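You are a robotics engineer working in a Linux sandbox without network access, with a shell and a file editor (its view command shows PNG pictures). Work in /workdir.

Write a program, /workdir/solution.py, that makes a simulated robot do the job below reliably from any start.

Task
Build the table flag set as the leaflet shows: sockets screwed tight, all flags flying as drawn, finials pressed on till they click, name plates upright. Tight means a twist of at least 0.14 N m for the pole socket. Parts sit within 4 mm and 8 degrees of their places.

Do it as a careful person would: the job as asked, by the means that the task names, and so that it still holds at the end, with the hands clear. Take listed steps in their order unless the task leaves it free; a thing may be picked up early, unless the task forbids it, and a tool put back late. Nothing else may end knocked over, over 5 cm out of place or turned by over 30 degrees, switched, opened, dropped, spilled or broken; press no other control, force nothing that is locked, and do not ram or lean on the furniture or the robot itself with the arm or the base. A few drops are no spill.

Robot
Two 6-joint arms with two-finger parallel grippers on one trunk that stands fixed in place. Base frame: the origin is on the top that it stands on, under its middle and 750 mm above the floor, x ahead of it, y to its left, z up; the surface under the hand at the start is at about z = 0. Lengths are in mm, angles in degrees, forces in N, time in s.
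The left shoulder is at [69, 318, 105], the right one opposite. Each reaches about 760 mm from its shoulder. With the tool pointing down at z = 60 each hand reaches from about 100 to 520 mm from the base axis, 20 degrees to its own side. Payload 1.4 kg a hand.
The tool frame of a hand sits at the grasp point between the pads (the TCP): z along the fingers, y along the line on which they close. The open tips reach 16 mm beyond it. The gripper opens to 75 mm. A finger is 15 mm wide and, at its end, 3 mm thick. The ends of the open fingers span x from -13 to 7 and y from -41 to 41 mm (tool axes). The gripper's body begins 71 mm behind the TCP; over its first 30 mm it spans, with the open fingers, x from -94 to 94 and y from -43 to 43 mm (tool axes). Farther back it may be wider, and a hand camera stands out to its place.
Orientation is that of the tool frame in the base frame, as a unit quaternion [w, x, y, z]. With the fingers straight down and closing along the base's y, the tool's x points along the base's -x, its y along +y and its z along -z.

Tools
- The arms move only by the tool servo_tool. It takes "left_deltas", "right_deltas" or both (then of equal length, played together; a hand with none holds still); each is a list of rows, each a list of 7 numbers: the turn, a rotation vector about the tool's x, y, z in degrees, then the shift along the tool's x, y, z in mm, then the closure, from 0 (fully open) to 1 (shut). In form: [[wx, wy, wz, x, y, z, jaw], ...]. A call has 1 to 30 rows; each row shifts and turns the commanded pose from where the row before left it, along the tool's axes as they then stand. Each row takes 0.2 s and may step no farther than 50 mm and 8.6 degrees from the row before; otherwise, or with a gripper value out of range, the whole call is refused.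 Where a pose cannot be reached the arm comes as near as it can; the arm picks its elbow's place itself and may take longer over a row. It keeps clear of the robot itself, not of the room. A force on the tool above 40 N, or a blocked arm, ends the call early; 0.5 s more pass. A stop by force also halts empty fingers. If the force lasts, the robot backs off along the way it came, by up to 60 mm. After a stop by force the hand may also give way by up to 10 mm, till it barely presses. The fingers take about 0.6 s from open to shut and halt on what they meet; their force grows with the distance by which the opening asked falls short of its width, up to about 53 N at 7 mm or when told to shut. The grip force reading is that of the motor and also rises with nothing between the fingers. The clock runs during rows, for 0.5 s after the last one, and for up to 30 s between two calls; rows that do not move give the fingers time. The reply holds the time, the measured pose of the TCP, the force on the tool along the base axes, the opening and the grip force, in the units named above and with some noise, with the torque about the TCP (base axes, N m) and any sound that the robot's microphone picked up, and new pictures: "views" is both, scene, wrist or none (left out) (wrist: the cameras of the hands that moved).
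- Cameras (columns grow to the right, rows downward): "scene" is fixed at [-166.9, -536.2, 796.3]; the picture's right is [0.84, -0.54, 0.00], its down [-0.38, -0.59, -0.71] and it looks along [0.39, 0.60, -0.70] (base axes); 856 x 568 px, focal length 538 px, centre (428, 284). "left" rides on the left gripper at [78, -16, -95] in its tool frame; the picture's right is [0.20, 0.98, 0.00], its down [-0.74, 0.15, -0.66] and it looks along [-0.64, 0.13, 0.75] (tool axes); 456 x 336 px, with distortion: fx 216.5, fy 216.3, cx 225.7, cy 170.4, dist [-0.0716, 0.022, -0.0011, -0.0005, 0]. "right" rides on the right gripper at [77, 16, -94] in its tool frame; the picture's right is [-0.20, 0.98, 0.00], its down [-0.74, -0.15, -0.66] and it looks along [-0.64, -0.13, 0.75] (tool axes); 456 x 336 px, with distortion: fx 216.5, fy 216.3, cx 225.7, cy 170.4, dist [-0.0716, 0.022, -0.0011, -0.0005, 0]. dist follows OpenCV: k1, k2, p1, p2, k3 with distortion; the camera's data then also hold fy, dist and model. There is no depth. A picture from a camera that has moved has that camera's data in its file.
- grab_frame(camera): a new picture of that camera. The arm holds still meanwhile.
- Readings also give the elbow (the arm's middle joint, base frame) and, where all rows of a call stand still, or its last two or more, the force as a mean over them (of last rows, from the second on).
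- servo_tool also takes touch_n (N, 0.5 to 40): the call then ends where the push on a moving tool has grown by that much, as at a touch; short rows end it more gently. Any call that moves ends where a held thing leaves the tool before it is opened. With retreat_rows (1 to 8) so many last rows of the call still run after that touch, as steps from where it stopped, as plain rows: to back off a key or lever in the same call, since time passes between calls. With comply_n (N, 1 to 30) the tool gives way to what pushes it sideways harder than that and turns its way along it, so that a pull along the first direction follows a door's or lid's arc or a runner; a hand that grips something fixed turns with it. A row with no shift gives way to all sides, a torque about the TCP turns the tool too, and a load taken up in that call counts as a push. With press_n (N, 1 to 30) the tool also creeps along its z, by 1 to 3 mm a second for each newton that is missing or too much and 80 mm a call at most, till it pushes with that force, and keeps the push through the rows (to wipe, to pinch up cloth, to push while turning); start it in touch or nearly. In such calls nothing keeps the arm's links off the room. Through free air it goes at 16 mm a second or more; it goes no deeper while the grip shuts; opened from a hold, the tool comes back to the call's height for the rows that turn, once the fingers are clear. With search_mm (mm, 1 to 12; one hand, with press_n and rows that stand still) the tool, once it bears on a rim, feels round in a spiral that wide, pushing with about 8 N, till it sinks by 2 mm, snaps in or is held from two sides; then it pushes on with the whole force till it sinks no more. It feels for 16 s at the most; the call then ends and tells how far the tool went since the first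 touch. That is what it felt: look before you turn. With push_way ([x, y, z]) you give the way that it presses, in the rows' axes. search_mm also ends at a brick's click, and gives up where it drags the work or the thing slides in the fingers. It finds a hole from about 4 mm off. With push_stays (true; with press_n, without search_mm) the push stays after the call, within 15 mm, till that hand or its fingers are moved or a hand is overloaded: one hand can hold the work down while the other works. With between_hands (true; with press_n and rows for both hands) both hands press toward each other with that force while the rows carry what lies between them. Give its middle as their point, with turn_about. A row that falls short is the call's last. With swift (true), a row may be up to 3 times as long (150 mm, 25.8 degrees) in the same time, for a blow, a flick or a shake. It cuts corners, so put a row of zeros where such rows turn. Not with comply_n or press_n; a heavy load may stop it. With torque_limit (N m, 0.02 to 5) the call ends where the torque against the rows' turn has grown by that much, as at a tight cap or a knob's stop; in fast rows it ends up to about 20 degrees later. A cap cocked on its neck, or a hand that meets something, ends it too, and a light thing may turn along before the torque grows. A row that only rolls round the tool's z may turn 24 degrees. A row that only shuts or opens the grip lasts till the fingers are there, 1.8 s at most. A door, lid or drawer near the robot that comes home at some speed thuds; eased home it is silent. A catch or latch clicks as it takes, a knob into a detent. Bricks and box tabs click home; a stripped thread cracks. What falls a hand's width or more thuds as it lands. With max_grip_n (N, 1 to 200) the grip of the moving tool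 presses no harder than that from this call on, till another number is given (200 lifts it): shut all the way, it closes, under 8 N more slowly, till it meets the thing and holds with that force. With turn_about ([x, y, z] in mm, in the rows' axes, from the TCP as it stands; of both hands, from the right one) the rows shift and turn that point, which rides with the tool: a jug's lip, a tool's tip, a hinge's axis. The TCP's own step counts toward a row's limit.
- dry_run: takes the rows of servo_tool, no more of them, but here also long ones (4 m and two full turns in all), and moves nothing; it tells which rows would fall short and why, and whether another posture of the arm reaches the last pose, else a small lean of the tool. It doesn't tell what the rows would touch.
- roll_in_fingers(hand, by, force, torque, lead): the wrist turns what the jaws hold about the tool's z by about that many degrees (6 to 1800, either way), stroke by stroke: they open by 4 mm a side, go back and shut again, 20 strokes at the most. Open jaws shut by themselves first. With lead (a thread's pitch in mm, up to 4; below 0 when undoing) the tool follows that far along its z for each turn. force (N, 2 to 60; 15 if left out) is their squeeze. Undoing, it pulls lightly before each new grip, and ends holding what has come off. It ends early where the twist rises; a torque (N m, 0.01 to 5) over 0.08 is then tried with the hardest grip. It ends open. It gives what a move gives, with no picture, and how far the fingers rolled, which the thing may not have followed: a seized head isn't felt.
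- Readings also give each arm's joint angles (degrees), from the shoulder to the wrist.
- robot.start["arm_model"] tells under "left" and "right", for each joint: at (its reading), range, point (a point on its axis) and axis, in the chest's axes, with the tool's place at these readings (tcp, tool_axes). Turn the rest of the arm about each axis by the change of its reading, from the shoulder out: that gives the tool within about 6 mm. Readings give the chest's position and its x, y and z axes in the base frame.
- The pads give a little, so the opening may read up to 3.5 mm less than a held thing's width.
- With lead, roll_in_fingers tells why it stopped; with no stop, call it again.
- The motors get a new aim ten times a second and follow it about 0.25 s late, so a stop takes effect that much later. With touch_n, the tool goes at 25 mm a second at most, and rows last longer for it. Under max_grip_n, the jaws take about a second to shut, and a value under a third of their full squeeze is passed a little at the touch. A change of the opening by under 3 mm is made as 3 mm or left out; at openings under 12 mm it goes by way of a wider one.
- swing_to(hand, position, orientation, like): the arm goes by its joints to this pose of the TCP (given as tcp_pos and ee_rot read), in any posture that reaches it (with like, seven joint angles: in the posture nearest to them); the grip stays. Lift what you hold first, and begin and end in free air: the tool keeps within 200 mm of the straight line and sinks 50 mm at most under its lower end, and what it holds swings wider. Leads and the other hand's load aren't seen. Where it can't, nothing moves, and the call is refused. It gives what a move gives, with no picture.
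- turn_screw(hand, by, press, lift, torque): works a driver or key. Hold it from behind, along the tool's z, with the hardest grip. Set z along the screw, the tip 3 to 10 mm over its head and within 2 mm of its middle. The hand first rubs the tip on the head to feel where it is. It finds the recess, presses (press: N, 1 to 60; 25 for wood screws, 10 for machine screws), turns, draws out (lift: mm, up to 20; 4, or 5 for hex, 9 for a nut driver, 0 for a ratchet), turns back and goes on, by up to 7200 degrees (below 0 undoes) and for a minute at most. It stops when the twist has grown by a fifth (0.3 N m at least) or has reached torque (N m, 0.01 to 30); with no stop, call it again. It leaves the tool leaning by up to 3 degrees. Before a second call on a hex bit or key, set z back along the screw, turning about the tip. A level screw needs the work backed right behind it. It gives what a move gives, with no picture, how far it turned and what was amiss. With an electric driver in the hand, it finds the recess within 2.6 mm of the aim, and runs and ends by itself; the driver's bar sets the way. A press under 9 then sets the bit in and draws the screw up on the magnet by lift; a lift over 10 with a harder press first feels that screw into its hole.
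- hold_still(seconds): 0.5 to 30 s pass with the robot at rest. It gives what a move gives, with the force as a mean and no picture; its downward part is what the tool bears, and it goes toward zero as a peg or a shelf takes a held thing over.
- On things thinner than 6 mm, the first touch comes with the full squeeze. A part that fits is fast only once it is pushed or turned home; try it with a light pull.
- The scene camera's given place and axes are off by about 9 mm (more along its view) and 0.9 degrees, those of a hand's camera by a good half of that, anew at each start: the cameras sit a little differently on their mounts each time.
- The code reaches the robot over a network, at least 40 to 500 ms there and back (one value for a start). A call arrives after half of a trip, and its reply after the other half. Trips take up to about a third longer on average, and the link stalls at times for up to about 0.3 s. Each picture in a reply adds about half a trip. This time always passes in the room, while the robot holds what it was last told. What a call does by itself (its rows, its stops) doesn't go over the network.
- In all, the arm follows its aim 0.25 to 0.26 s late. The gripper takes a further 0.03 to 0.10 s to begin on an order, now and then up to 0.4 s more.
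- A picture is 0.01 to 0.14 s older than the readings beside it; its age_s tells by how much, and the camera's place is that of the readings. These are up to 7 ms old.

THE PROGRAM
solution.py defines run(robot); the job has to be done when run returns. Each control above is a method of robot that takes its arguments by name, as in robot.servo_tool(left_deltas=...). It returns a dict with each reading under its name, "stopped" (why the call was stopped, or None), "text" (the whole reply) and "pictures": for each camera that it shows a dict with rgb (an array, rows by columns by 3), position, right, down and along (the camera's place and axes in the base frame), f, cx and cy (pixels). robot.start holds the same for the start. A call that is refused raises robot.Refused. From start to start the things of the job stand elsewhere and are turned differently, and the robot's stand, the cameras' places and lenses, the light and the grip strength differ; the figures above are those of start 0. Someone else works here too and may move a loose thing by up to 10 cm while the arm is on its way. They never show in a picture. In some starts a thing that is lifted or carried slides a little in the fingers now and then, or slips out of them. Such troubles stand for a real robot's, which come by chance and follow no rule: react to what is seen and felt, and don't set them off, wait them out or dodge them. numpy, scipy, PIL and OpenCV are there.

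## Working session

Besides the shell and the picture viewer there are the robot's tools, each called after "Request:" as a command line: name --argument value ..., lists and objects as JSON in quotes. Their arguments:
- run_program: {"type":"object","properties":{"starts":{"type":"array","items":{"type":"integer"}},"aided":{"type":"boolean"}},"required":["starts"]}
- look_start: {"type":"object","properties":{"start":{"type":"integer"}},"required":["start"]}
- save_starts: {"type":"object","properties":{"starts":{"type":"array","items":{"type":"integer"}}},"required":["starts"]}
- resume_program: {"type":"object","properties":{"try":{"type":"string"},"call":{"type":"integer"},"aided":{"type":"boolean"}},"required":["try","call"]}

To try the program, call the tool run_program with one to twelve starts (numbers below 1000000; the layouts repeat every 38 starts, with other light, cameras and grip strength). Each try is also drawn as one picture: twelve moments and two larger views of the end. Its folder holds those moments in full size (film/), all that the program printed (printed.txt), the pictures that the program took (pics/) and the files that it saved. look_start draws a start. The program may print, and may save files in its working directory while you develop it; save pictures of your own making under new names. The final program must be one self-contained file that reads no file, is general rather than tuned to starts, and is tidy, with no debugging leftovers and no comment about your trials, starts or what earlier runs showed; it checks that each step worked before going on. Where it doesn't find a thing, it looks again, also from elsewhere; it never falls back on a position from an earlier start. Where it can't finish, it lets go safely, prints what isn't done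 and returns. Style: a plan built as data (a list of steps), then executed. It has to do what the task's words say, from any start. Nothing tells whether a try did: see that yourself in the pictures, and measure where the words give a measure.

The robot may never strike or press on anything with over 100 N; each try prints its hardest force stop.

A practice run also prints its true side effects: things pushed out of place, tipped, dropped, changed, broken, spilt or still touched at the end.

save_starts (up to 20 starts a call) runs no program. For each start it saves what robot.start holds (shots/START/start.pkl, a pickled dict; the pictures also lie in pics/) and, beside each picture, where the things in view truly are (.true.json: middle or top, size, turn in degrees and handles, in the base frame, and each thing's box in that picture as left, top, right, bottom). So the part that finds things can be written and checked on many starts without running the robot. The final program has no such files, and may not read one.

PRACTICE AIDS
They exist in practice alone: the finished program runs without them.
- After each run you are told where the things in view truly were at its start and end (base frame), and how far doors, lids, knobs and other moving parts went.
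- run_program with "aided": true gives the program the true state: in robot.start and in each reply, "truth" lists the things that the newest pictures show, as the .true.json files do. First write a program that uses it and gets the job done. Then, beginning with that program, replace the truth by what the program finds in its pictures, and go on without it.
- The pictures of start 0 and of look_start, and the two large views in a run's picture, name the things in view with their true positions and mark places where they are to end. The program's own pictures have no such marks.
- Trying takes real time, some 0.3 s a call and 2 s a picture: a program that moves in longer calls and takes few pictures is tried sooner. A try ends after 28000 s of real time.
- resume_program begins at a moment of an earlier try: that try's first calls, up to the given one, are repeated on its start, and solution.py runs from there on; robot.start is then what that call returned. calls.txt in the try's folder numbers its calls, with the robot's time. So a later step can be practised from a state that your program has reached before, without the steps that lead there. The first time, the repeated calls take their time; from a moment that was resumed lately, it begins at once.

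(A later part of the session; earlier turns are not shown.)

```bash
cd /workdir && cat src/l_handling.py
```

```text
# ---------------------------------------------------------------- finding a part again

def look_round(cell, point, distance, count, views=(), skip=(), **options):
    """The given views of a point and so many more, each from another side. Loose parts that seem to hide it may have moved."""
    views = list(views)
    for _ in range(count):
        try:
            views.append(cell.look_at(point, distance, skip, views, **options))
        except Unseen:
            views.append(cell.look_at(point + 40 * UP, distance + 30, [*skip, *cell.loose(*PARTS)], views, **options))
    return views


def alike(one, other, kind):
    """Whether two poses of a kind of thing are about the same."""
    axis = [kind.middle, kind.middle + (0, 0, 15), kind.middle + (15 * (kind.size[X] > kind.size[Y] + 1), 0, 0)]
    return length(carry(one, axis) - carry(other, axis)).max() < 6


def carrier(cell, thing):
    """The board that a thing stands or lies on, if any."""
    feet = carry(thing.pose, thing.kind.corners)
    return next((board for board in cell.all(POLE_BOARD, FLAG_BOARD) if board is not thing and board.distance(feet).min() < 3), None)


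def in_rack(cell, plate, views):
    """A name plate fitted as it may stand in its rack, level or with one end up on the rim; then set upright, as the pads will set it."""
    level, others = cell.all(FLAG_BOARD)[0].pose @ shift(*RACKS[PLATES.index(plate.kind)], BOARD_TOP), cell.others(plate)
    stances = [(0, 0), *itertools.product((-6, 6), (-7, 0, 7))]
    fits = [fit_thing(plate.kind, level @ shift(z=0.78 * abs(dip)) @ turn(Y, dip) @ turn(X, leaning), views, others, (3, 3, 0.3, 0.3, 0.3, 2))
            for dip, leaning in stances]
    best, (_, leaning) = max(zip(fits, stances), key=lambda choice: np.nan_to_num(choice[0].support) + 0.12 * (choice[0] is fits[0]))
    best.pose = best.pose @ shift(z=10) @ turn(X, -leaning) @ shift(z=-10)
    return best


def locate(cell, thing):
    """Finds a thing afresh from near, and gives the views. If it is not where it was, the hands look ever farther round."""
    kind, others, board = thing.kind, cell.others(thing), carrier(cell, thing)
    for _ in range(3):
        spot, views, reach = thing.middle(), [], 10 + 0.4 * kind.size.max()
        for count in (2, 1, 1):
            views = look_round(cell, spot, 150 + 0.4 * kind.size.max(), count, views, skip=[thing])
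            known = in_rack(cell, thing, views) if kind in PLATES and board and board.kind is FLAG_BOARD else None
            if known is None or lean(thing.pose) > 30 and not known.support > 0.8:
                known = fit_thing(kind, thing.pose, views, others)
            racked = kind in (POLE, *PLATES) and known.support > 0.6
            found = [known] + ([] if racked else search(kind, views, spot - reach, spot + reach, others))
            if not any(seen.support > 0.75 for seen in found):
                found += second_opinions(max(found, key=Thing.merit), views, others)
            best = max(found, key=lambda seen: seen.merit() + 0.06 * (seen is known))
            print(f"    {kind.name} scores {best.score:.2f} {best.support:.2f} (known {known.score:.2f} {known.support:.2f}), {length(best.middle() - spot):.1f} mm from where it was, lean {lean(best.pose):.0f}")
            if best.score < 0.2 or best.support > 0.7 and (len(views) > 2 or best.score > SURE and alike(best.pose, thing.pose, kind)):
                break
        board_moved = board and not known.support > 0.75 and not in_place(cell, board, views, spot)
        needed = 0.8 if kind is POLE and lean(best.pose) > 45 and not alike(best.pose, thing.pose, kind) else 0.6
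        if (best.score > 0.6 * SURE and kind.colours or best.support > needed) and length(best.middle() - spot) < 2 * reach and not board_moved:
            reversed_pole = kind is POLE and best.pose[:3, Z] @ thing.pose[:3, Z] < -0.5
            thing.pose, thing.score = best.pose @ (END_FOR_END if reversed_pole else np.eye(4)), best.score
            thing.has_lain |= 45 < lean(thing.pose) < 135
            if kind is FLAGS[0]:
                thing.pose = stars_up(thing, [view.without(cell.all(*FLAGS[1:])) for view in views])
            if kind in PLATES and lean(thing.pose) > 30:
                thing.pose = lettering_up(thing, views)
            return views
        print(f"the {kind.name} is not where it was")
        if board_moved or board and not kind.colours:
            find_again(cell, board)
            board = None
            continue
        cell.views = look_round(cell, spot, 290, 2)
        found = search(kind, cell.views + views, spot - 170, spot + 170, others)
        if not found or found[0].score < 0.6 * SURE:
            cell.things = others
            try:
                found = find_for_sure(cell, kind, 1, *TABLE)
            finally:
                cell.things = others + [thing]
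        thing.pose, cell.views = found[0].pose, []
    raise Trouble(f"the {kind.name} doesn't show clearly")


def move_along(cell, stand, to):
    """Sets the base or a board to a new pose, with all that is on it."""
    change = twist(untwist(to @ inverse(stand.pose)))
    load = cell.mounted.values() if stand is cell.base else [thing for thing in cell.loose(*PARTS) if carrier(cell, thing) is stand]
    for thing in (stand, *load):
        thing.pose = change @ thing.pose


def find_again(cell, stand):
    """Looks for the base or a board that has been moved; a board is taken to have turned the least that its outline allows."""
    known = stand.pose
    try:
        locate(cell, stand)
    finally:
        found, stand.pose = stand.pose, known
    half_turn = 180 * (stand is not cell.base and abs(wrap(heading(found) - heading(known))) > 90)
    move_along(cell, stand, found @ turn(Z, half_turn))


def sight_stand(cell, stand, views, point):
    """The base or a board as the views show it near a point."""
    def fitted(aside):
        return fit_thing(stand.kind, shift(*stand.pose[:2, 3]) @ turn(Z, heading(stand.pose)) @ shift(*aside), views, cell.others(stand),
                         (3, 3, 0.8, 0.15, 0.15, 0.6), (6, 4, 3, 2), carry(inverse(stand.pose), [point])[0])

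    seen = fitted((0, 0))
    if seen.support < 0.75:
        other = max(map(fitted, ((-7, 0), (7, 0), (-15, 0), (15, 0), (0, -7), (0, 7))), key=lambda seen: np.nan_to_num(seen.support))
        seen = other if other.support > seen.support + 0.1 else seen
    print(f"    {stand.kind.name} seen {seen.score:.2f} {seen.support:.2f}", carry(seen.pose @ inverse(stand.pose), [point])[0] - point, offset(seen.pose, stand.pose)[3:])
    return seen


def in_place(cell, stand, views, point):
    seen = sight_stand(cell, stand, views, point)
    return seen.support > 0.5 and length(carry(seen.pose @ inverse(stand.pose), [point])[0] - point) < 6


def confirm(cell, thing, view, views):
    """Checks in a new view that a thing is still where the older views showed it, and refines its pose."""
    slack, others = (1.5, 1.5, 1.5, 3, 3, 3), cell.others(thing)
    seen = fit_thing(thing.kind, thing.pose, [view], others, slack, (4, 3, 2))
    if seen.support < (0.3 if cell.troubles else 0.42) and seen.score < 0.8 * min(thing.score, SURE):
        raise Trouble(f"the {thing.kind.name} has moved ({seen.score:.2f} {seen.support:.2f})")
    thing.pose = fit_thing(thing.kind, thing.pose, [view, *views], others, slack, (3, 2, 2)).pose
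    print(f"    confirmed {seen.score:.2f} {seen.support:.2f}", offset(thing.pose, seen.pose))


# ---------------------------------------------------------------- taking and setting down

def empty(arm):
    """Whether the fingers are shut on nothing. They may stop as far apart as cloth is thick, but then they don't squeeze."""
    return arm.width < 1.2 and (arm.grips.width > 2 or arm.width < 0.25 or arm.squeeze < 2.5)


def gripping(arm):
    return arm.grips.width - 4.5 < arm.width < arm.grips.width + 2.5 and not empty(arm)


def check_grip(arm):
    """Looks how the held thing sits between the pads, and gives the picture."""
    view, thing = arm.look().moved(np.eye(4), 0.05), arm.held
    if empty(arm):
        fall = min(fallen.middle()[Z] for fallen in arm.load()) - 12
        for fallen in arm.load():
            fallen.pose = shift(z=-fall) @ fallen.pose
        arm.held = None
        raise Trouble(f"the {thing.kind.name} is not between the fingers")
    if thing.kind is not POLE and not arm.riders:  # the camera looks along a pole, and can't tell how it leans
        fit_grasp(arm, [view])
    return view


def likely_turns(kind, start, views, angles):
    """The two turns of a pose about its own z, well apart, that go best with the colours in the views."""
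    poses = start @ turn(Z, angles)
    scores = agreement(kind, poses, views)
    return [poses[scores.argmax()], poses[np.where(np.abs(wrap(angles - angles[scores.argmax()])) > 14, scores, -9).argmax()]]


def fit_grasp(arm, views):
    """Sets the held thing to where the views show it, and tells how well they do."""
    kind, before, rolls = arm.held.kind, inverse(arm.grasp), arm.grips.rolls
    frame = turn(Y, -np.degrees(np.arctan2(before[X, Z], before[Z, Z])))  # y along the closing line, z along the part
    pivot = carry(arm.grasp, [(-2, 0, 7)])[0] * (not rolls, not rolls, 1)
    views = [view.moved(frame @ inverse(arm.tool), view.sway) for view in views]

    def fitted(start, prior, loose=1.0, aside=np.zeros(6)):
        slack = np.array((1.2 * loose, 0.4, 1.2 * loose, 1, 2.5 * loose, 5 if rolls else 1))
        start = nudge(start @ shift(*pivot), aside) @ shift(*-pivot)
        return fit_outline(kind.drawn, start, views, slack, reaches=(4, 3, 2, 2), prior=prior, pivot=pivot)

    starts = [frame @ before]
    if rolls:
        starts += likely_turns(kind, starts[0], views, np.arange(-60, 61, 3))
    prior = frame @ inverse(arm.taken)
    fits = [fitted(start, prior @ turn(Z, rolls * heading(inverse(prior) @ start))) for start in starts]
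    best = max(fits, key=lambda fit: fit.support * ramp(fit.count, 0, fits[0].count + 1) + 0.03 * (fit is fits[0]))
    start = best.pose
    if best.support < 0.75:
        slides = np.concatenate([np.column_stack(grid((-4, 0, 4), [0], (-8, -4, 0, 4, 8), [0], (-10, 0, 10), [0])),
                                 np.column_stack(grid((-3, 3), [0], (-3, 3), [0], range(30, 331, 25) if kind in (SOCKET, FINIAL) else (-28, 28), [0]))])
        slid = max((fitted(start, None, 2, slide) for slide in slides), key=lambda fit: fit.support * min(fit.count / max(best.count, 1), 1))
        if slid.support > best.support + 0.12:
            print(f"the {kind.name} has slid in the fingers ({best.support:.2f})")
            best, arm.taken = slid, inverse(slid.pose) @ frame
    print(f"    in hand: width {arm.width:.1f} support {best.support:.2f} n {best.count}", offset(best.pose @ shift(*pivot), frame @ before @ shift(*pivot)), best.spread)
    arm.grasp = twist(untwist(inverse(best.pose) @ frame))
    arm.held.pose = arm.tool @ inverse(arm.grasp)
    return best.support


def side_views(cell, arm, earlier):
    """Pictures of the held part's foot from the other hand, placed by where they show this hand.

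    One is enough if the last of the earlier views looks at the foot from the side, too."""
    part, views = arm.held, []
    foot, hand = part.pose[:3, 3], gripper_pieces(arm.tool, arm.width)
    solids = [Solid(carry(T, solid.corners), solid.colour) for solid, T in hand + [(solid, part.pose) for solid in part.kind.drawn]]
    slanting = earlier[-1].shows([foot - 10 * UP]) > 0.5 and unit(earlier[-1].camera[:3, 3] - foot)[Z] < 0.8
    cell.busy = arm
    try:
        for _ in range(3):
            view = cell.look_at(foot, 165, skip=[part], square_to=foot - (earlier + views)[-1].camera[:3, 3], elevation=25)
            fit = fit_outline(solids, best_shift(solids, np.eye(4), [view], 10), [view], (3, 3, 3, 0.05, 0.05, 0.05), reaches=(4, 3, 2), pivot=foot)
            print(f"    side view {fit.support:.2f} n {fit.count}", fit.pose[:3, 3], "way", unit(view.camera[:3, 3] - foot))
            views += [view.moved(inverse(fit.pose), 0.4).behind(arm)] * (fit.support > 0.4)
            if len(views) + slanting >= 2:
                break
    except Trouble as trouble:
        print(trouble)
    try:
        cell.park(cell.other(arm))
    finally:
        cell.busy = None
    return views


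def close_on(arm, thing, grips, grasp):
    """Shuts the fingers on a thing that lies about as planned between them; the pads bring it into their middle."""
    arm.set_opening(0, max_grip_n=grips.force)
    arm.grips = grips
    if not gripping(arm):
        width = arm.width
        arm.set_opening(grips.opening)
        raise Trouble(f"the fingers missed the {thing.kind.name} and shut to {width:.0f} mm")
    arm.held, arm.riders, arm.grasp = thing, {}, grasp @ twist(untwist(inverse(thing.pose @ grasp) @ arm.tool) * (1, 0, 1, 0, 1, 0))
    arm.taken = arm.grasp


def let_go(arm):
    arm.held = None
    arm.set_opening(arm.grips.opening)


def withdraw(arm, by=APPROACH):
    """Draws the hand back along its fingers, as far as its joints allow."""
    tools = arm.tool @ shift(z=np.linspace(0, -by, 9))
    arm.glide(tools[np.cumprod(arm.leeway(arm.solve(tools[1:])) > 0).sum()], 8)


def take_hold(arm, thing, move):
    """Goes the last stretch to a thing, and shuts the fingers on it."""
    tool = thing.pose @ move.grasp
    arm.glide(tool @ shift(z=-19), 8)
    arm.line_up(tool @ shift(z=-10), tool[:3, Z], 1.1)
    arm.glide(tool @ shift(z=move.grips.press), 4)
    print("    pick miss", offset(arm.tool, tool))
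    if length(offset(arm.tool, tool)[3:]) > 2.2 or length(offset(arm.tool, tool)[:3]) > 9:
        raise Trouble(f"the hand doesn't get square to the {thing.kind.name}")
    close_on(arm, thing, move.grips, move.grasp)


def pick(cell, thing, move, views, rise):
    """Takes a thing and lifts it; if its board comes up with it, both are set back."""
    arm, board = move.arm, carrier(cell, thing)
    thing.missed += (thing.pose @ move.grasp,)
    cell.go(arm, arm.solve(thing.pose @ move.grasp @ shift(z=-APPROACH)), move.grips.opening)
    view = arm.look()
    confirm(cell, thing, view, views)
    before = board and sight_stand(cell, board, [view], thing.middle())
    take_hold(arm, thing, move)
    taken = arm.tool
    arm.glide(shift(z=rise) @ taken, 8)
    view = check_grip(arm)
    if before and before.support > 0.6:
        after = sight_stand(cell, board, [view], taken[:3, 3])
        if after.support < 0.6 * before.support:
            arm.glide(taken, 4)
            let_go(arm)
            cell.lost.add(board)
            raise Trouble(f"the {thing.kind.name} sticks in its {board.kind.name}")
        dragged = after.pose @ inverse(before.pose)
        if after.support > 0.6 and length((dragged @ taken - taken)[:2, 3]) > 3.5:
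            move_along(cell, board, dragged @ board.pose)
    thing.missed = thing.missed[:-1]


def set_down(cell, move, rise):
    arm = move.arm
    cell.go(arm, arm.solve(shift(z=rise) @ move.goal @ arm.grasp))
< truncated lines 286-330 >
...e of a path, pushes along it, and leaves upward."""
    arm.glide(tools[0], 6)
    arm.follow(arm.postures(tools[1:]))
    print("    pushed", offset(arm.tool, tools[-1]))
    arm.glide(shift(*(6 * unit(tools[-2, :3, 3] - tools[-1, :3, 3]) + 2 * UP)) @ arm.tool, 4)
    arm.glide(shift(z=POKE_RISE) @ arm.tool, 8)
    withdraw(arm, 22)


def best_shove(cell, errand):
    """An arm, a path of its tool and the way that a thing then goes, for a push to where it is easier to take.

    A flag that stands on its head is pushed near its top, to tip it over."""
    thing, others, choices = errand.thing, cell.others(errand.thing), []
    body = carry(thing.pose, thing.kind.solids[0].corners)
    middle, top, height = body.mean(0), body[:, Z].max(), np.ptp(body[:, Z])
    tipped = thing.kind in FLAGS and lean(thing.pose) > 135
    dips = (12,) if tipped else (height - 3.5, height - 7, height - 10.5)
    points = np.pad(np.concatenate([thing.kind.corners, thing.kind.balls[:, :3]]), ((0, 0), (0, 1)))
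    for face in turn(Z, np.arange(0, 360, 20)):
        way = face[:3, Y]
        slides = pose(position=np.outer(np.linspace(0, SHOVE, 8), way))
        gaps = gap_to_things(moved_balls(shift(z=3) @ slides @ thing.pose, points), others)
        if gaps.min() < min(gaps[0], 1) - 0.7 or tipped and abs(way @ thing.pose[:3, Y]) < 0.9:
            continue
        behind, found = ((middle - body) @ way).max(), []
        faces = shift(*middle[:2], top) @ face @ shift(y=np.array([-behind - 4, SHOVE - height / 2]))
        for dip, arm in itertools.product(dips, cell.free_arms()):
            if dip > 1.5 and not any(np.isfinite(cost) for cost, *_ in found if dip < height - 4):
                paths = touching_poses(faces, POKES, dip)
                tips = moved_balls(paths, SHUT_FINGERS)
                paths = paths[(gap_to_things(tips, others).min(1) > 1.5) & (gap_to_things(tips[:, 0], [thing]) > 1)]
                found.append((*best_poke(cell.space(arm, work_hand(arm, 0), [thing]), paths, 300), dip, arm) if len(paths) else (np.inf,))
        cost, *best = min(found, key=lambda choice: choice[0], default=(np.inf,))
        if np.isfinite(cost):
            posture, dip, arm = best
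            shoved = Thing(thing.kind, slides[-1] @ thing.pose)
            room = min(other.distance(shoved.middle()[None] + 20 * UP)[0] for other in others if other.kind not in (SOCKET, FINIAL))
            cost += min([14] + [costs.min() for *_, costs in holds(cell, errand, shoved)]) - min(room, 70) / 12 + (height - dip) / 4 + cell.rng.random()
            first, last = touching_poses(faces, posture[None], dip)[0]
            choices.append((cost, arm, nudge(first, offset(last, first) * np.r_[0, eased(14)][:, None]), slides[-1]))
            print("      shove", heading(face, Y), cost, arm.name, dip, room)
    return min(choices, key=lambda choice: choice[0])[1:] if choices else None


def shove(cell, errand, views):
    """Pushes a thing that no hand gets round to where there is more room; tells whether a finger got to it."""
    thing, choice = errand.thing, best_shove(cell, errand)
    if not choice:
        return False
    (arm, tools, slide), before = choice, thing.middle()
    print("    shove", arm.name, before, slide[:3, 3], 180 - lean(tools[0]))
    cell.go(arm, arm.postures(shift(z=POKE_RISE) @ tools[0]), 0)
    confirm(cell, thing, arm.look(), views)
    tools = shift(*thing.middle() - before) @ tools
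    arm.line_up(shift(z=14) @ tools[0], -UP, 1.5, 2)
    thing.pose, thing.missed = slide @ thing.pose, ()
    poke(arm, tools)
    return True


# ---------------------------------------------------------------- getting a part into the right grip

@dataclass
class Errand:
    """A thing that is to get to a goal.

    move(arm, grips, grasps, costs) gives the cheapest Move there, or None. rests are the ways to leave the thing
    on the table between two grips, from the last to the first: its pose, and the leans at which it may be let go."""
    thing: Thing
    grips: tuple
    rise: float
    move: callable
    rests: tuple = ()


LIFT, LOW_LIFT = 35.0, 20.0
STANDOFF = 95.0  # so far back from its grip, a hand is clear of what the other hand holds out
LYING_LEANS = (0, -11, 10, -22, 20)


def holds(cell, errand, thing):
    """The ways in which the thing is held or could be taken, as (arm, grips, grasps, costs)."""
    arm = cell.holder(thing)
    if arm:
        return [(arm, arm.grips, arm.grasp[None], np.zeros(1))]
    rise = errand.rise if thing is errand.thing else LIFT
    options = [(arm, grips, *pick_options(cell, arm, thing, grips, rise, [errand.thing])) for arm in cell.arms for grips in errand.grips]
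    return [option for option in options if len(option[2])]


def free_spots(cell, thing):
    """Places on the bare table for a thing, far apart, those with most room and nearest to the base first."""
    room = np.min([other.distance(cell.bare + 5 * UP) for other in cell.others(thing)], 0) - min(thing.kind.size.max() / 2, 50)
    worth = np.minimum(room, 55) - 0.06 * length(cell.bare - cell.base.middle()) - 0.12 * np.abs(cell.bare[:, X] - 290)
    worth[room < 10] = -np.inf
    while np.isfinite(worth.max()):
        spot = cell.bare[worth.argmax()]
        worth[length(cell.bare - spot) < 70] = -np.inf
        yield spot


def load_corners(arm):
    """The corners of all that a hand carries, in the frame of the thing that it grips."""
    return np.concatenate([carry(arm.grasp @ at, thing.kind.corners) for thing, at in arm.load().items()])


def resting_moves(cell, thing, options, rest, leans, drop=0.5):
    """Moves that leave a thing on the table in a certain way, at one free spot after the other."""
    is_round = abs(thing.kind.size[X] - thing.kind.size[Y]) < 1
    upright = is_round and lean(rest) < 10
    spins = np.arange(0, 360, 15) if is_round and not upright and cell.holder(thing) else [0]
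    corners = load_corners(cell.holder(thing)) if cell.holder(thing) else thing.kind.corners
    for spot in itertools.islice(free_spots(cell, thing), 8):
        for yaws in np.split(np.arange(0, 360, 15), 1 if upright else 4):
            yaw, tilt, spin = grid(yaws, leans, spins)
            goals = shift(*spot) @ turn(Z, yaw) @ turn(Y, tilt) @ rest @ turn(Z, spin)
            goals[:, 2, 3] += drop - carry(goals, corners)[..., 2].min(1)
            free = gap_to_things(moved_balls(shift(z=12) @ goals, thing.kind.balls), cell.others(thing)) > 9
            move = cheapest(cheapest_move(cell, arm, thing, grips, grasps, costs, goals[free], (tilt[free] / 12) ** 2, LIFT)
                            for arm, grips, grasps, costs in options)
            if move:
                move.resting = shift(*spot) @ turn(Z, yaw[np.abs(goals - move.goal).sum((1, 2)).argmin()]) @ rest
                move.resting[2, 3] -= carry(move.resting, corners)[:, Z].min()
                yield move


def next_move(cell, errand, thing, stops):
    """The first move of a cheap way to the goal with at most so many stops on the table, at the cost of the whole way."""
    options = holds(cell, errand, thing)
    found = [cheapest(errand.move(*option) for option in options)]
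    for later, (rest, leans) in enumerate(errand.rests[:stops] if options else ()):
        if any(found):
            break
        for move in itertools.islice(resting_moves(cell, errand.thing, options, rest, leans), 8):
            onward = next_move(cell, errand, Thing(thing.kind, move.resting), later)
            if onward:
                move.cost += onward.cost + 3
                found.append(move)
            if len(found) > (3 if thing is errand.thing else 1):
                break
    return cheapest(found)


def easiest(cell, errands):
    """Of the errands for parts that are all alike, the one whose part is in hand, or else the one that costs least."""
    def cost(errand):
        move = next_move(cell, errand, errand.thing, len(errand.rests))
        return (move.cost if move else 50) + 6 * errand.thing.tries

    errands = [errand for errand in errands if cell.holder(errand.thing)] or errands
    return min(errands, key=cost) if len(errands) > 1 else errands[0]


def any_grip(arm, grips, grasps, costs):
    """The move of an errand that has no goal but to get the thing into a hand."""
    return Move(costs.min(), arm, grips, grasps[costs.argmin()], np.eye(4)) if len(costs) else None


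def best_meeting(cell, giver, errand, away):
    """A posture in which an arm holds out a thing that it carries, and the other arm's move with it, which begins with a shift away."""
    thing, taker, count, found = errand.thing, cell.other(giver), 4000, []
    carried, tools = giver.load()[thing], pose(Rotation.random(count, cell.rng).as_matrix())
    tools[:, :3, 3] = cell.rng.uniform((200, -60, 140), (380, 60, 280), (count, 3)) - tools[:, :3, :3] @ carry(carried, [thing.kind.middle])[0]
    tools, costs = cheap_first(tools, reach_costs(giver, tools, 0) + 2 * giver.side * tools[:, Y, Z] + 2 * cell.rng.random(count), 300)
    for some in (tools, tools @ shift(z=-STANDOFF), tools @ carried @ shift(*-np.array(away)) @ inverse(carried)):
        costs[~(giver.leeway(giver.solve(some)) > 2) | (cell.space(giver).clearance(np.nan_to_num(giver.solve(some))) < 20)] = np.inf
    for tool, cost in zip(*cheap_first(tools, costs, 80)):
        for grips in errand.grips:
            space = cell.space(taker, gripper_balls(taker.side, grips.opening), giver.load(), giver.solve(tool))
            space.things += [Thing(other.kind, tool @ at) for other, at in giver.load().items() if other is not thing]
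            takes = tool @ carried @ np.array([grips.tools, grips.tools @ shift(z=APPROACH - STANDOFF), shift(*away) @ grips.tools])
            free, costs = cheap_first(np.arange(len(grips.tools)), grips.costs + sum(reach_costs(taker, some, 0) for some in takes), 100)
            for some in takes:
                free, costs = cheap_first(free, costs + room_costs(space, some[free], 0), 100)
            move = errand.move(taker, grips, grips.tools[free], cost + costs)
            found += [(giver.solve(tool), move)] * bool(move)
        if len(found) > 20:
            break
    if not found:
        raise Trouble(f"both hands don't get to the {thing.kind.name}")
    return min(found, key=lambda meeting: meeting[1].cost)


def meet(cell, giver, errand, away=(0, 0, 0)):
    """Has the other hand grip a thing that one hand carries; that one is then busy holding it still."""
    thing, (posture, move) = errand.thing, best_meeting(cell, giver, errand, away)
    print("    meet", giver.name, move.cost, move.grips.width, move.grasp[:3, 3])
    cell.go(giver, posture)
    check_grip(giver)
    cell.busy, taker = giver, move.arm
    views = [cell.look_at(thing.middle(), 190, skip=[thing], along=thing.pose[:3, Y] if giver.riders else None, elevation=35)]
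    views.append(cell.look_at(thing.middle(), 190, skip=[thing], apart_from=views, elevation=35))
    cell.go(taker, taker.postures(thing.pose @ move.grasp @ shift(z=-STANDOFF)), move.grips.opening)
    views = [view.behind(giver) for view in views + [taker.look()]]
    seen = max((fit_thing(thing.kind, start, views, cell.others(thing), (5, 5, 5, 4, 4, 4))
                for start in (thing.pose, best_shift(thing.kind.drawn, thing.pose, views, 14))), key=lambda seen: seen.score)
    print(f"    offered {seen.score:.2f} {seen.support:.2f}", offset(seen.pose, thing.pose))
    if seen.support > 0.5:
        thing.pose = seen.pose
    elif not giver.riders:
        raise Trouble(f"the {thing.kind.name} is not where the {giver.name} hand holds it out")
    take_hold(taker, thing, move)


def hand_over(cell, giver):
    """Of two hands that grip the same load, has the busy one let go and leave."""
    let_go(giver)
    withdraw(giver, STANDOFF)
    cell.busy = cell.other(giver)
    cell.park(giver)
    cell.busy = None
    check_grip(cell.other(giver))


def ready_pose(cell, thing):
    """The pose for which grips on a thing are planned: a round part is squared up, and a plate on the base tipped away from the flags."""
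    if thing.kind in PLATES and lean(thing.pose) < 25 and cell.base.distance(thing.pose[None, :3, 3])[0] < 5:
        return thing.pose @ turn(X, 5 * np.sign(thing.pose[:3, X] @ cell.base.pose[:3, X]) - np.degrees(thing.pose[Z, Y]))
    return squared_up(thing.pose) if thing.kind in (SOCKET, FINIAL, POLE) else thing.pose


def fetch(cell, kind, errand_for, k):
    """Gets a part of a kind into a hand, if need be by way of the table, so that it can go to place k; gives that move."""
    for arm in cell.arms:
        if arm.held is not None and arm.held.kind is not kind:
            put_away(cell, arm)
    errand = easiest(cell, [errand_for(cell, thing, k) for thing in cell.loose(kind)])
    thing = errand.thing
    thing.tries += 1
    helps = 0
    for _ in range(12):
        holder = cell.holder(thing)
        if not holder:
            views = locate(cell, thing)
            thing.pose = ready_pose(cell, thing)
        move = next_move(cell, errand, thing, len(errand.rests))
        if (not move or len(thing.missed) > 1) and not holder and helps < 5 and (kind in (SOCKET, FINIAL) or lean(thing.pose) > 45):
            helps += 1
            if shove(cell, errand, views) or lay_down_pole(cell, thing):
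                continue
        if not move:
            raise Trouble(f"no way is found to move the {kind.name}")
        print(f"    move: {move.arm.name} cost {move.cost:.1f} w {move.grips.width} grasp at", move.grasp[:3, 3], f"tilt {180 - lean(move.grasp):.0f} goal", move.goal[:3, 3], f"lean {lean(move.goal):.0f}")
        if not holder:
            pick(cell, thing, move, views, errand.rise)
        elif move.resting is None:
            return move
        else:
            set_down(cell, move, LIFT)
    raise Trouble(f"the {kind.name} can't be got into a fit grip")


def put_away(cell, arm):
    """Leaves what a hand holds on the table: in a way in which it rests, or else as it hangs from the fingers."""
    kind, options = arm.held.kind, [(arm, arm.grips, arm.grasp[None], np.zeros(1))]
    hanging = shift(z=10) @ pose((turn(Y, np.array([120, 240, 150, 210, 180])) @ inverse(arm.grasp))[:, :3, :3]) @ shift(*-kind.middle)
    drops, rests = (0.5, 5, 12), kind.rests[:0:-1] if kind is POLE else kind.rests[::-1]
    if arm.riders:  # things that are stuck together rest where their middle is lowest
        turns = pose(Rotation.random(1000, cell.rng).as_matrix()) @ shift(*-load_corners(arm).mean(0))
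        drops, rests = (2, 15, 28, 40), cheap_first(turns, -carry(turns, load_corners(arm))[..., Z].min(1), 6)[0]
    for drop, rest in (*itertools.product(drops, rests), *itertools.product((2, 15, 35), hanging)):
        for move in resting_moves(cell, arm.held, options, rest, LYING_LEANS, drop):
            return set_down(cell, move, LIFT)
    raise Trouble(f"there is no place to leave the {kind.name}")
```

```bash
cd /workdir && cat > t150.py <<'E'
import re,glob,numpy as np
rows=[]
for f in sorted(glob.glob('runs/04[0-8]_start*/out.txt')):
    txt=open(f).read()
    for sec in txt.split('\n## ')[1:]:
        if not sec.startswith('press on'): continue
        mv=re.findall(r'move: (\w+) cost \S+ w 15.2 grasp at \[([^\]]*)\] tilt (\d+) goal \[([^\]]*)\]',sec)
        pr=re.findall(r'    press (\d+) \[([^\]]*)\] \[([^\]]*)\] (\S+) ?(.*)',sec)
        if not mv or not pr: continue
        g=np.array(mv[-1][1].split(),float)
        tilt=int(mv[-1][2])
        d=np.hypot(np.hypot(g[0],g[1]),g[2]-9.5)
        rows.append((d,f.split('/')[1],np.hypot(g[0],g[1]),g[2],tilt,pr[0][3],pr[-1][3],pr[-1][0],'snap' in sec))
rows.sort()
print(len(rows))
for r in rows:
    if r[0]>13.3 or not r[-1]: print('%.1f %s r %.1f z %.1f tilt %d w %s->%s F %s %s'%r)
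print(np.histogram([r[0] for r in rows],np.arange(0,20,1)))
E
python t150.py; grep -n "class Grips" -A42 src/g_planning.py src/h_parts.py src/j_moves.py | cut -d- -f3- | cut -c1-190 | head -70; grep -n "^FINIAL = " -B2 -A6 src/*.py | cut -c1-220
```

```text
186
9.7 044_start93 r 8.8 z 13.6 tilt 58 w 15.0->15.0 F 33 False
10.5 040_start69 r 10.1 z 12.7 tilt 55 w 15.0->15.0 F 33 False
10.7 041_start68 r 10.0 z 13.5 tilt 55 w 15.7->15.4 F 33 False
10.9 041_start69 r 9.5 z 14.7 tilt 62 w 15.0->15.0 F 27 False
11.1 041_start68 r 9.2 z 15.8 tilt 48 w 15.4->15.4 F 27 False
11.3 044_start93 r 10.4 z 13.9 tilt 61 w 15.0->15.0 F 27 False
11.3 041_start67 r 8.7 z 16.8 tilt 53 w 15.1->15.1 F 30 False
11.3 041_start67 r 11.0 z 12.3 tilt 63 w 15.1->15.1 F 30 False
11.4 041_start68 r 10.8 z 13.2 tilt 58 w 15.7->15.7 F 33 False
11.5 041_start67 r 11.5 z 9.9 tilt 73 w 15.1->15.1 F 24 False
11.5 041_start68 r 9.8 z 15.5 tilt 53 w 15.4->15.4 F 33 False
11.5 040_start69 r 10.8 z 13.6 tilt 57 w 15.0->15.2 F 33 False
11.6 040_start69 r 11.1 z 12.8 tilt 58 w 15.2->15.2 F 33 False
11.7 041_start69 r 11.2 z 12.9 tilt 64 w 15.4->15.4 F 33 False
11.8 040_start69 r 10.7 z 14.4 tilt 58 w 15.0->15.0 F 33 False
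11.8 040_start69 r 10.9 z 14.1 tilt 59 w 15.0->15.0 F 33 False
12.0 041_start69 r 11.9 z 10.4 tilt 80 w 15.0->15.0 F 33 False
12.0 043_start67 r 9.6 z 16.6 tilt 54 w 14.8->14.8 F 9 False
12.0 041_start68 r 9.5 z 16.9 tilt 48 w 15.4->15.4 F 27 False
12.3 041_start67 r 11.3 z 14.3 tilt 56 w 15.1->15.1 F 30 False
12.4 040_start69 r 11.6 z 13.8 tilt 60 w 15.0->15.0 F 33 False
12.9 044_start88 r 10.7 z 16.8 tilt 53 w 15.4->15.4 F 33 False
13.1 044_start88 r 12.7 z 12.8 tilt 69 w 15.4->15.4 F 33 False
13.2 041_start69 r 13.2 z 9.2 tilt 81 w 15.0->15.0 F 33 False
13.2 041_start67 r 12.9 z 12.5 tilt 57 w 15.1->15.1 F 30 False
13.3 041_start69 r 12.1 z 15.0 tilt 55 w 15.0->15.0 F 24 False
13.3 041_start67 r 12.4 z 14.3 tilt 56 w 15.1->15.1 F 33 False
13.3 044_start88 r 13.1 z 12.1 tilt 68 w 15.4->15.4 F 33 False
13.3 041_start63 r 12.6 z 13.8 tilt 64 w 15.0->15.0 F 15 True
13.4 046_start102 r 13.0 z 12.6 tilt 60 w 15.6->15.4 F 33 False
13.5 048_start115 r 13.2 z 12.3 tilt 74 w 15.1->14.8 F 20 True
13.5 048_start105 r 12.0 z 15.7 tilt 65 w 14.8->14.8 F 15 True
13.7 041_start75 r 13.6 z 8.3 tilt 82 w 15.3->15.3 F 20 True
13.7 044_start93 r 7.9 z 20.7 tilt 43 w 14.8->14.8 F 15 True
13.9 041_start77 r 13.3 z 13.7 tilt 76 w 14.9->14.9 F 20 True
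14.0 040_start73 r 14.0 z 10.2 tilt 75 w 15.0->15.0 F 15 True
14.3 048_start111 r 14.3 z 10.1 tilt 78 w 15.0->15.0 F 15 True
14.6 046_start96 r 14.6 z 9.5 tilt 73 w 15.5->15.3 F 20 True
14.6 044_start93 r 14.6 z 10.6 tilt 81 w 14.8->14.8 F 20 True
14.6 046_start101 r 12.0 z 17.9 tilt 59 w 15.9->15.9 F 24 True
14.7 041_start68 r 14.1 z 13.9 tilt 64 w 15.7->15.7 F 33 False
14.8 043_start91 r 12.4 z 17.6 tilt 54 w 14.8->14.8 F 15 True
14.9 041_start63 r 12.9 z 17.0 tilt 66 w 15.0->15.0 F 15 True
14.9 048_start114 r 13.1 z 16.6 tilt 59 w 15.1->15.1 F 24 True
15.0 044_start96 r 14.9 z 10.9 tilt 74 w 15.9->15.9 F 20 True
15.1 043_start91 r 13.7 z 15.8 tilt 57 w 15.1->15.1 F 15 True
15.1 043_start92 r 12.0 z 18.7 tilt 69 w 15.1->15.1 F 15 True
15.2 041_start78 r 11.0 z 20.0 tilt 56 w 15.0->14.9 F 20 True
15.6 048_start109 r 8.7 z 22.5 tilt 35 w 15.4->15.4 F 15 True
15.6 041_start68 r 15.1 z 13.4 tilt 65 w 15.7->15.7 F 15 True
16.0 043_start87 r 8.4 z 23.1 tilt 37 w 15.0->15.0 F 20 True
16.2 040_start71 r 13.5 z 18.5 tilt 58 w 12.8->12.8 F 30 False
16.6 044_start97 r 10.3 z 22.5 tilt 30 w 15.0->15.0 F 20 True
16.8 048_start115 r 16.3 z 13.8 tilt 69 w 14.3->13.8 F 30 False
17.1 048_start110 r 8.3 z 24.4 tilt 50 w 14.8->14.8 F 33 True
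(array([ 0,  0,  0,  0,  0,  0,  0,  0,  2,  9, 33, 63, 38, 21, 10,  6,  3,
        1,  0]), array([ 0,  1,  2,  3,  4,  5,  6,  7,  8,  9, 10, 11, 12, 13, 14, 15, 16,
       17, 18, 19]))
src/j_moves.py:9:class Grips:
    """The ways to hold a kind of part: the tool's poses in the part's frame, and what each costs.

    In the given frame, the pads meet the part at (x, 0, height), depth beyond the TCP, and the tool leans by tilt
    from z toward a heading. The fingers are sent press farther, till they touch what the part lies on; a part that
    rolls may turn round its z as they shut."""

    def __init__(self, kind, width, opening, force, cost, xs, heights, headings, tilts, depths, frame=np.eye(4), press=0.0, rolls=False):
        self.kind, self.width, self.opening, self.force, self.press, self.rolls = kind, width, opening, force, press, rolls
        x, height, tilt, depth = grid(xs, heights, tilts, depths)
        self.tools, self.costs, free = np.zeros((0, 4, 4)), np.zeros(0), None
        for towards in headings:
            tools = frame @ shift(x, 0, height) @ turn(Z, towards) @ turn(Y, 180 - tilt) @ shift(0.3 * (TIP - depth), 0, -depth)
            if free is None or abs(kind.size[X] - kind.size[Y]) > 1:
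                free = self.fitting(tools)
            self.tools = np.concatenate([self.tools, tools[free]])
            self.costs = np.concatenate([self.costs, (cost(x, height, tilt, depth) + np.zeros(len(x)))[free]])

    def fitting(self, tools):
        """At which of the tool poses nothing but the pads meets the part."""
        part, free = Thing(self.kind, np.eye(4)), np.ones(len(tools), bool)
        for gap, back in ((self.width, 0), (self.opening, 0), (self.opening, 12), (self.opening, 30)):
            balls = moved_balls(tools[free] @ shift(z=-back), gripper_balls(1, gap))
            room = part.distance(balls[..., :3].reshape(-1, 3)).reshape(balls.shape[:2]) - balls[..., 3]
            free[free] = (room.min(1) > -0.45) & (room[:, 2 * len(FINGER_BALLS):].min(1) > 5)
        return free

    def priced(self, costs):
        """The same grips at other costs."""
        grips = copy.copy(self)
        grips.costs = costs
        return grips


def both_ways(angles):
    return np.outer((1, -1), angles).ravel()


def overhang(tilt, depth):
    """How far a fingertip reaches past the middle of a rod that crosses the pad at that tilt and depth."""
    return (TIP - depth) * np.abs(np.sin(np.radians(tilt))) + 5.7 * np.abs(np.cos(np.radians(tilt)))


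src/h_parts.py-21-SOCKET = Kind("socket", [lathe([(0, 13.5), (14, 13.5)], "brass"), lathe([(14, 8.65), (38, 8.65)], "brass")],
src/h_parts.py-22-              ("brass",), ((0, 0), (0, 101), (0, 180)), [rim(38.05, 8.6), rim(38.15, 4.2), rim(-0.05, 13.4), rim(-0.15, 3), rim(14.05, 13.4)])
src/h_parts.py:23:FINIAL = Kind("finial", [lathe([(0, 7.15), (9, 7.2), (12, 7.75), (15, 7.6), (18, 6.2), (27.5, 0.3)], "brass")],
src/h_parts.py-24-              ("brass",), ((0, 0), (0, 86), (0, 106)), [rim(-0.05, 7.1), rim(-0.15, 4.3)])
src/h_parts.py-25-POLE = Kind("pole", [lathe([(0, 3.85), (157, 3.85), (158, 3.1)], "steel"), lathe([(78.6, 6.4), (82.8, 6.4)], "steel")], (), ((0, 0), (0, 90)))
src/h_parts.py-26-END_FOR_END = shift(z=POLE.size[Z] + 1) @ turn(X, 180)
src/h_parts.py-27-POLE_END = lathe([(-13, 3.85), (-1, 3.85), (0, 3.1)], "steel")
src/h_parts.py-28-BARE_TOP = Kind("pole top", [POLE_END, lathe([(-50, 3.85), (-13, 3.85)], "steel"), lathe([(-158, 3.85), (-50, 3.85)])], rims=[rim(0.05, 3.2)])
src/h_parts.py-29-CLAD_TOP = Kind("pole top", [POLE_END, lathe([(-38, 7.3), (-15, 7.3)], "sleeve"), lathe([(-75, 7.3), (-38, 7.3)])], rims=[rim(0.05, 3.2)])
```

```bash
cd /workdir && python - <<'E'
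from PIL import Image
ims=[Image.open(f'runs/048_start{s}/film.png').crop((130,660,520,960)).resize((780,600),Image.LANCZOS) for s in (105,114,132,136)]
W=Image.new('RGB',(1560,1200))
for i,im in enumerate(ims): W.paste(im,(780*(i%2),600*(i//2)))
W.save('v/a.png')
E
ls runs/048_start114/film runs/048_start114/pics | tail -22
```

```text
923_left.json
923_left.png
940_left.json
940_left.png
945_right.json
945_right.png
960_left.json
960_left.png
966_right.json
966_right.png
971_left.json
971_left.png
974_left.json
974_left.png
977_left.json
977_left.png
984_left.json
984_left.png
990_left.json
990_left.png
993_right.json
993_right.png
```

View /workdir/v/a.png

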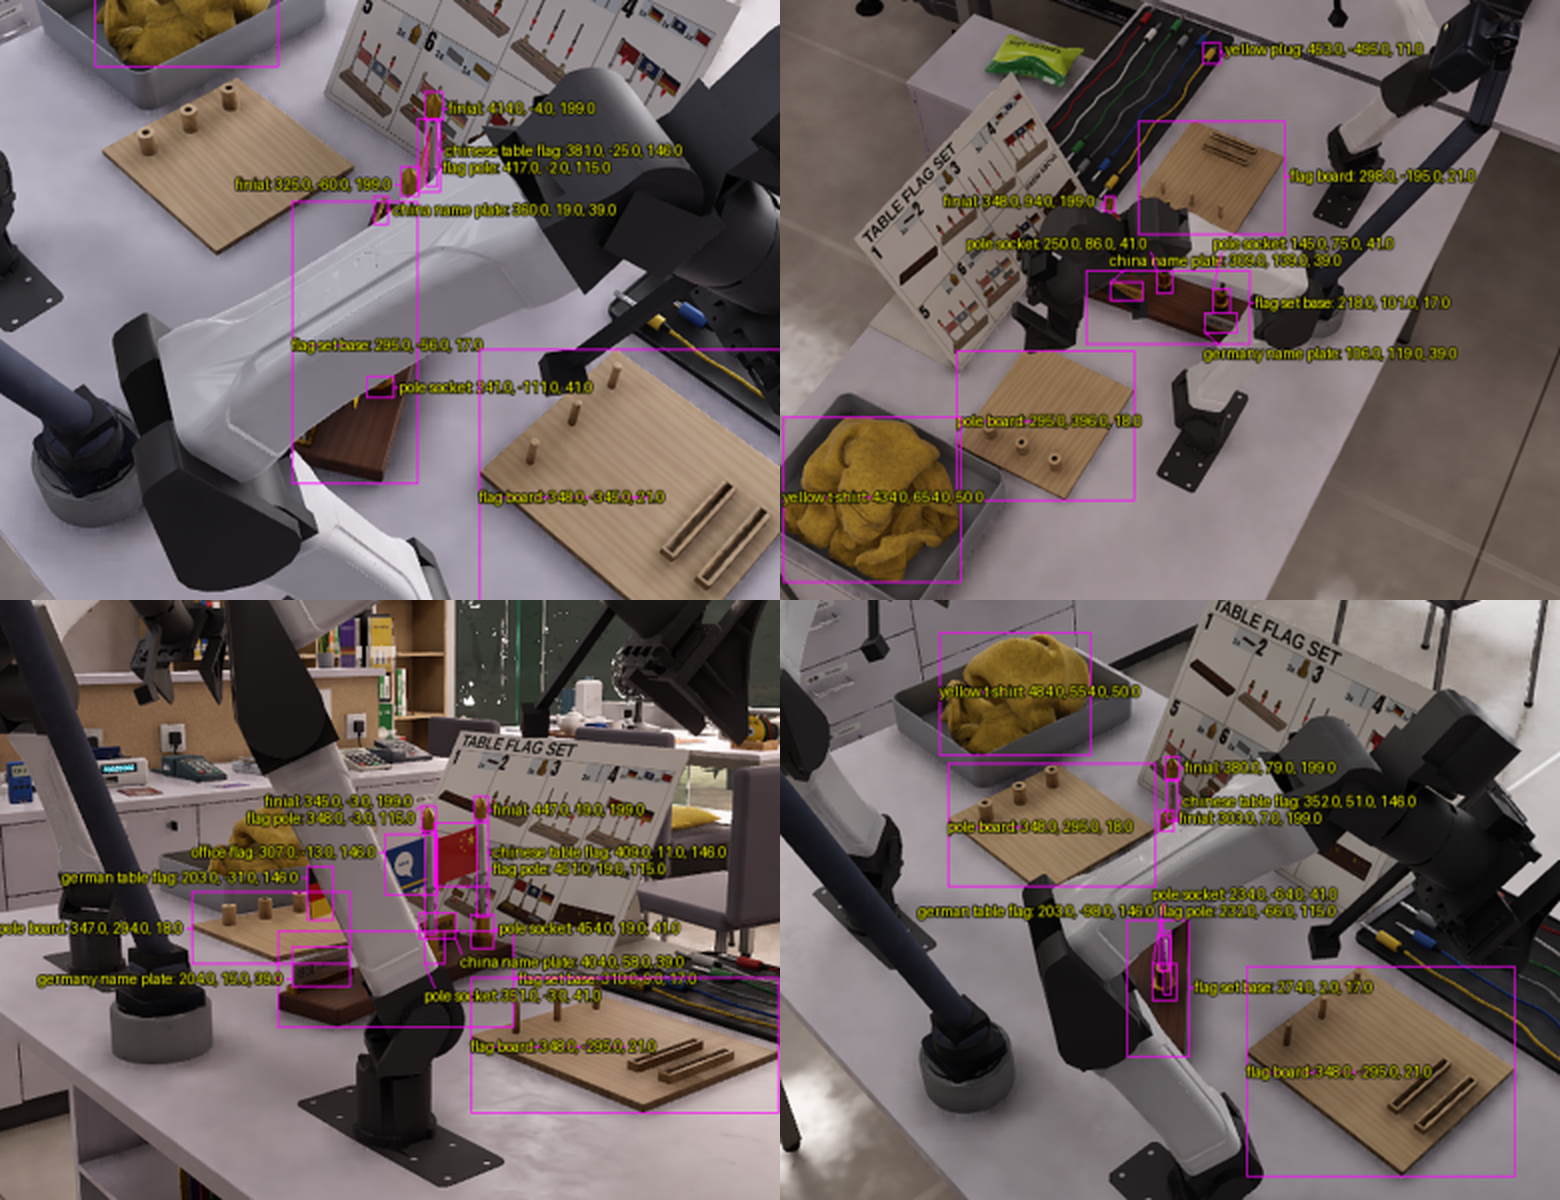

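```bash
cd /workdir && ls runs/048_start114 runs/048_start114/film; sed -n '/press on the China finial 0/,/press on the office finial 0/p' runs/048_start110/out.txt | grep -E "move|press|pick miss" | cut -c1-200;  grep -E "^##|move:|  press|pick miss|slid" runs/048_start110/out.txt | sed -n '/press on the office/,/China plate/p' | cut -c1-200; grep -c snap runs/048_start*/out.txt
```

```text
runs/048_start114:
calls.txt
ck_0063.pkl
ck_0067.pkl
ck_0173.pkl
ck_0271.pkl
ck_0436.pkl
ck_0487.pkl
ck_0533.pkl
ck_0575.pkl
ck_0625.pkl
ck_0693.pkl
ck_0747.pkl
ck_0780.pkl
ck_0816.pkl
ck_0850.pkl
ck_0907.pkl
ck_0947.pkl
film
film.png
log.pkl
out.txt
pics
printed.txt
solution.py
views

runs/048_start114/film:
00_0s.png
01_47s.png
02_121s.png
03_226s.png
04_440s.png
05_697s.png
06_961s.png
07_1196s.png
08_1637s.png
09_2018s.png
10_2611s.png
11_2789s.png
## press on the China finial 0
    move: left cost 4.2 w 15.2 grasp at [-10.5    0.    16.35] tilt 52 goal [174.1   19.98 185.84] lean 0
    pick miss [-0.3   1.36 -0.77  0.07  0.06 -0.17]
    move: left cost 1.3 w 15.2 grasp at [-8.74  0.15 15.68] tilt 54 goal [174.1   19.98 185.84] lean 0
    press 9 [-2.04  1.87 -1.89] [0.2 0.  9.7] 15.1 
    press 15 [-5.92  4.59 -3.23] [ 1.   0.  15.1] 15.1 
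    press 20 [-6.49  6.08 -7.2 ] [ 1.8 -0.8 17.6] 15.1 snap
== ck 844 clock 2234 cpu 153 next 0 press on the office finial
## press on the office finial 0
## press on the office finial 0
    move: left cost 5.9 w 15.2 grasp at [-9.33  0.   17.87] tilt 52 goal [276.61  42.72 185.52] lean 0
    pick miss [-2.06 -0.71 -1.08 -0.14  0.43  0.13]
the finial has slid in the fingers (0.69)
    move: left cost 2.8 w 15.2 grasp at [-8.33  0.36 24.45] tilt 50 goal [276.61  42.72 185.52] lean 0
the finial has slid in the fingers (0.55)
the finial has slid in the fingers (0.52)
    press 9 [-0.73  0.08 -2.2 ] [0.8 0.2 9.6] 14.8 
    press 15 [-1.7   0.28 -3.63] [ 0.9  0.1 14.8] 14.8 
    press 20 [-2.36 -0.03 -4.81] [-0.6  1.4 17.8] 14.8 
    press 24 [-2.83 -0.01 -8.57] [-0.3 -0.1 21.3] 14.8 
    press 27 [ -3.46  -0.85 -11.09] [ 1.6 -0.2 24.6] 14.8 
    press 30 [ -4.21  -1.65 -12.13] [ 1.4 -0.4 27.7] 14.8 
    press 33 [ -3.79  -0.9  -15.6 ] [-0.7  1.5 32.1] 14.8 snap
## press on the Germany finial 0
    move: left cost 5.2 w 15.2 grasp at [-12.32   0.    11.81] tilt 75 goal [379.12  65.45 185.19] lean 0
    pick miss [-0.3  -0.5  -0.13  0.2  -0.04 -0.2 ]
    move: left cost 1.9 w 15.2 grasp at [-11.01   0.04  11.21] tilt 76 goal [379.12  65.45 185.19] lean 0
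    press 9 [-1.    1.09 -1.9 ] [-0.4 -0.8  9.1] 15.1 
    press 15 [-2.22  1.26 -4.38] [-0.2  0.  14.8] 15.1 
    press 20 [ -3.94   2.02 -10.5 ] [-1.   0.7 17.1] 15.1 snap
## stand the China plate in its slot 0
runs/048_start105/out.txt:3
runs/048_start106/out.txt:3
runs/048_start107/out.txt:3
runs/048_start108/out.txt:3
runs/048_start109/out.txt:3
runs/048_start110/out.txt:3
runs/048_start111/out.txt:3
runs/048_start113/out.txt:3
runs/048_start114/out.txt:3
runs/048_start115/out.txt:2
runs/048_start132/out.txt:3
runs/048_start136/out.txt:3
```

```bash
cd /workdir && cat > e37.py <<'E'
from ed import *
sub('q_finials','''PRESSES = (9, 15, 20, 24, 27, 30, 33)
''','''PRESSES = (9, 15, 20, 24, 27, 30, 33)
FINIAL_BULGE = (0, 0, 12)  # held with this point at the very fingertips, a finial is squeezed out when it is pressed
''')
sub('q_finials','''        fit = (lean(grasps) > 97) & (lowest_tip(grasps, grips.width) > (-4.8 if arm.held is finial else -2))
''','''        fit = (lean(grasps) > 97) & (lowest_tip(grasps, grips.width) > (-4.8 if arm.held is finial else -2))
        fit &= ((FINIAL_BULGE - grasps[:, :3, 3]) * grasps[:, :3, Z]).sum(1) < TIP - 1.3
''')
E
cat ed.py; grep -n "^TIP\|TIP =" src/*.py; cat t143.py | head -30; cat off.py | head -40
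```

```text
def sub(f,a,b):
    p='/workdir/src/'+f+'.py'; s=open(p).read(); assert s.count(a)==1,(f,s.count(a),a); open(p,'w').write(s.replace(a,b))
def between(f,a,b,new):
    """replace from the start of a up to (not including) b"""
    p='/workdir/src/'+f+'.py'; s=open(p).read(); assert s.count(a)==1,(f,s.count(a),a); i=s.index(a); j=s.index(b,i+1) if b else len(s); open(p,'w').write(s[:i]+new+s[j:])
src/b_shapes.py:118:OPENING, TIP = 75.0, 15.7
src/r_plates.py:13:TIPS_HEIGHT = SLOT_TOP + 10  # where the fingertips are on a plate that stands in its slot
from t119 import *
import S
for run,ck in (('046_start98',75),('046_start112',75)):
    go(run,ck,untangle_flags,show=('move','TROU','tug','meet','offered','set down','not '))
# put a knot down from a tug grip
def boom(*a): raise Trouble('boom')
S.tug=boom
for run,ck in (('046_start56',63),('046_start98',75)):
    def f(cell):
        try: untangle_flags(cell)
        except Trouble as e: print('TROU',e)
        for a in cell.arms:
            if a.held: put_away(cell,a); print('set down leans',[(x.kind.name,round(float(lean(x.pose))),x.middle()) for x in cell.all(*FLAGS)])
    go(run,ck,f,show=('TROU','set down'))
# off.load(run, ck) -> the cell as checkpointed, without a robot
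import S,pickle,time
from S import *
np.set_printoptions(precision=1,suppress=True,linewidth=170)
def _named():
    out={}
    for k,v in vars(S).items():
        if isinstance(v,type) and v.__module__=='S' or isinstance(v,(Kind,Thing,Grips)): out[k]=v
        elif isinstance(v,(tuple,list)) and v and isinstance(v[0],(Kind,Thing,Grips)): out.update({f'{k}{i}':x for i,x in enumerate(v)})
    return out
def load(run,ck):
    named=_named(); named['robot']=None
    class U(pickle.Unpickler):
        def persistent_load(s,k): return named[k]
    with open(f'/workdir/runs/{run}/ck_{ck:04d}.pkl','rb') as f:
        pickle.load(f); cell,state=U(f).load()
    cell.busy=None; cell.zones=[]; cell.lost=getattr(cell,'lost',set()); cell.troubles=getattr(cell,'troubles',0)
    for a in cell.arms: a.riders=getattr(a,'riders',{}); a.shunned=getattr(a,'shunned',[]); a.heard=''; a.stale=getattr(a,'stale',0); a.arrived=getattr(a,'arrived',None)
    return cell
```

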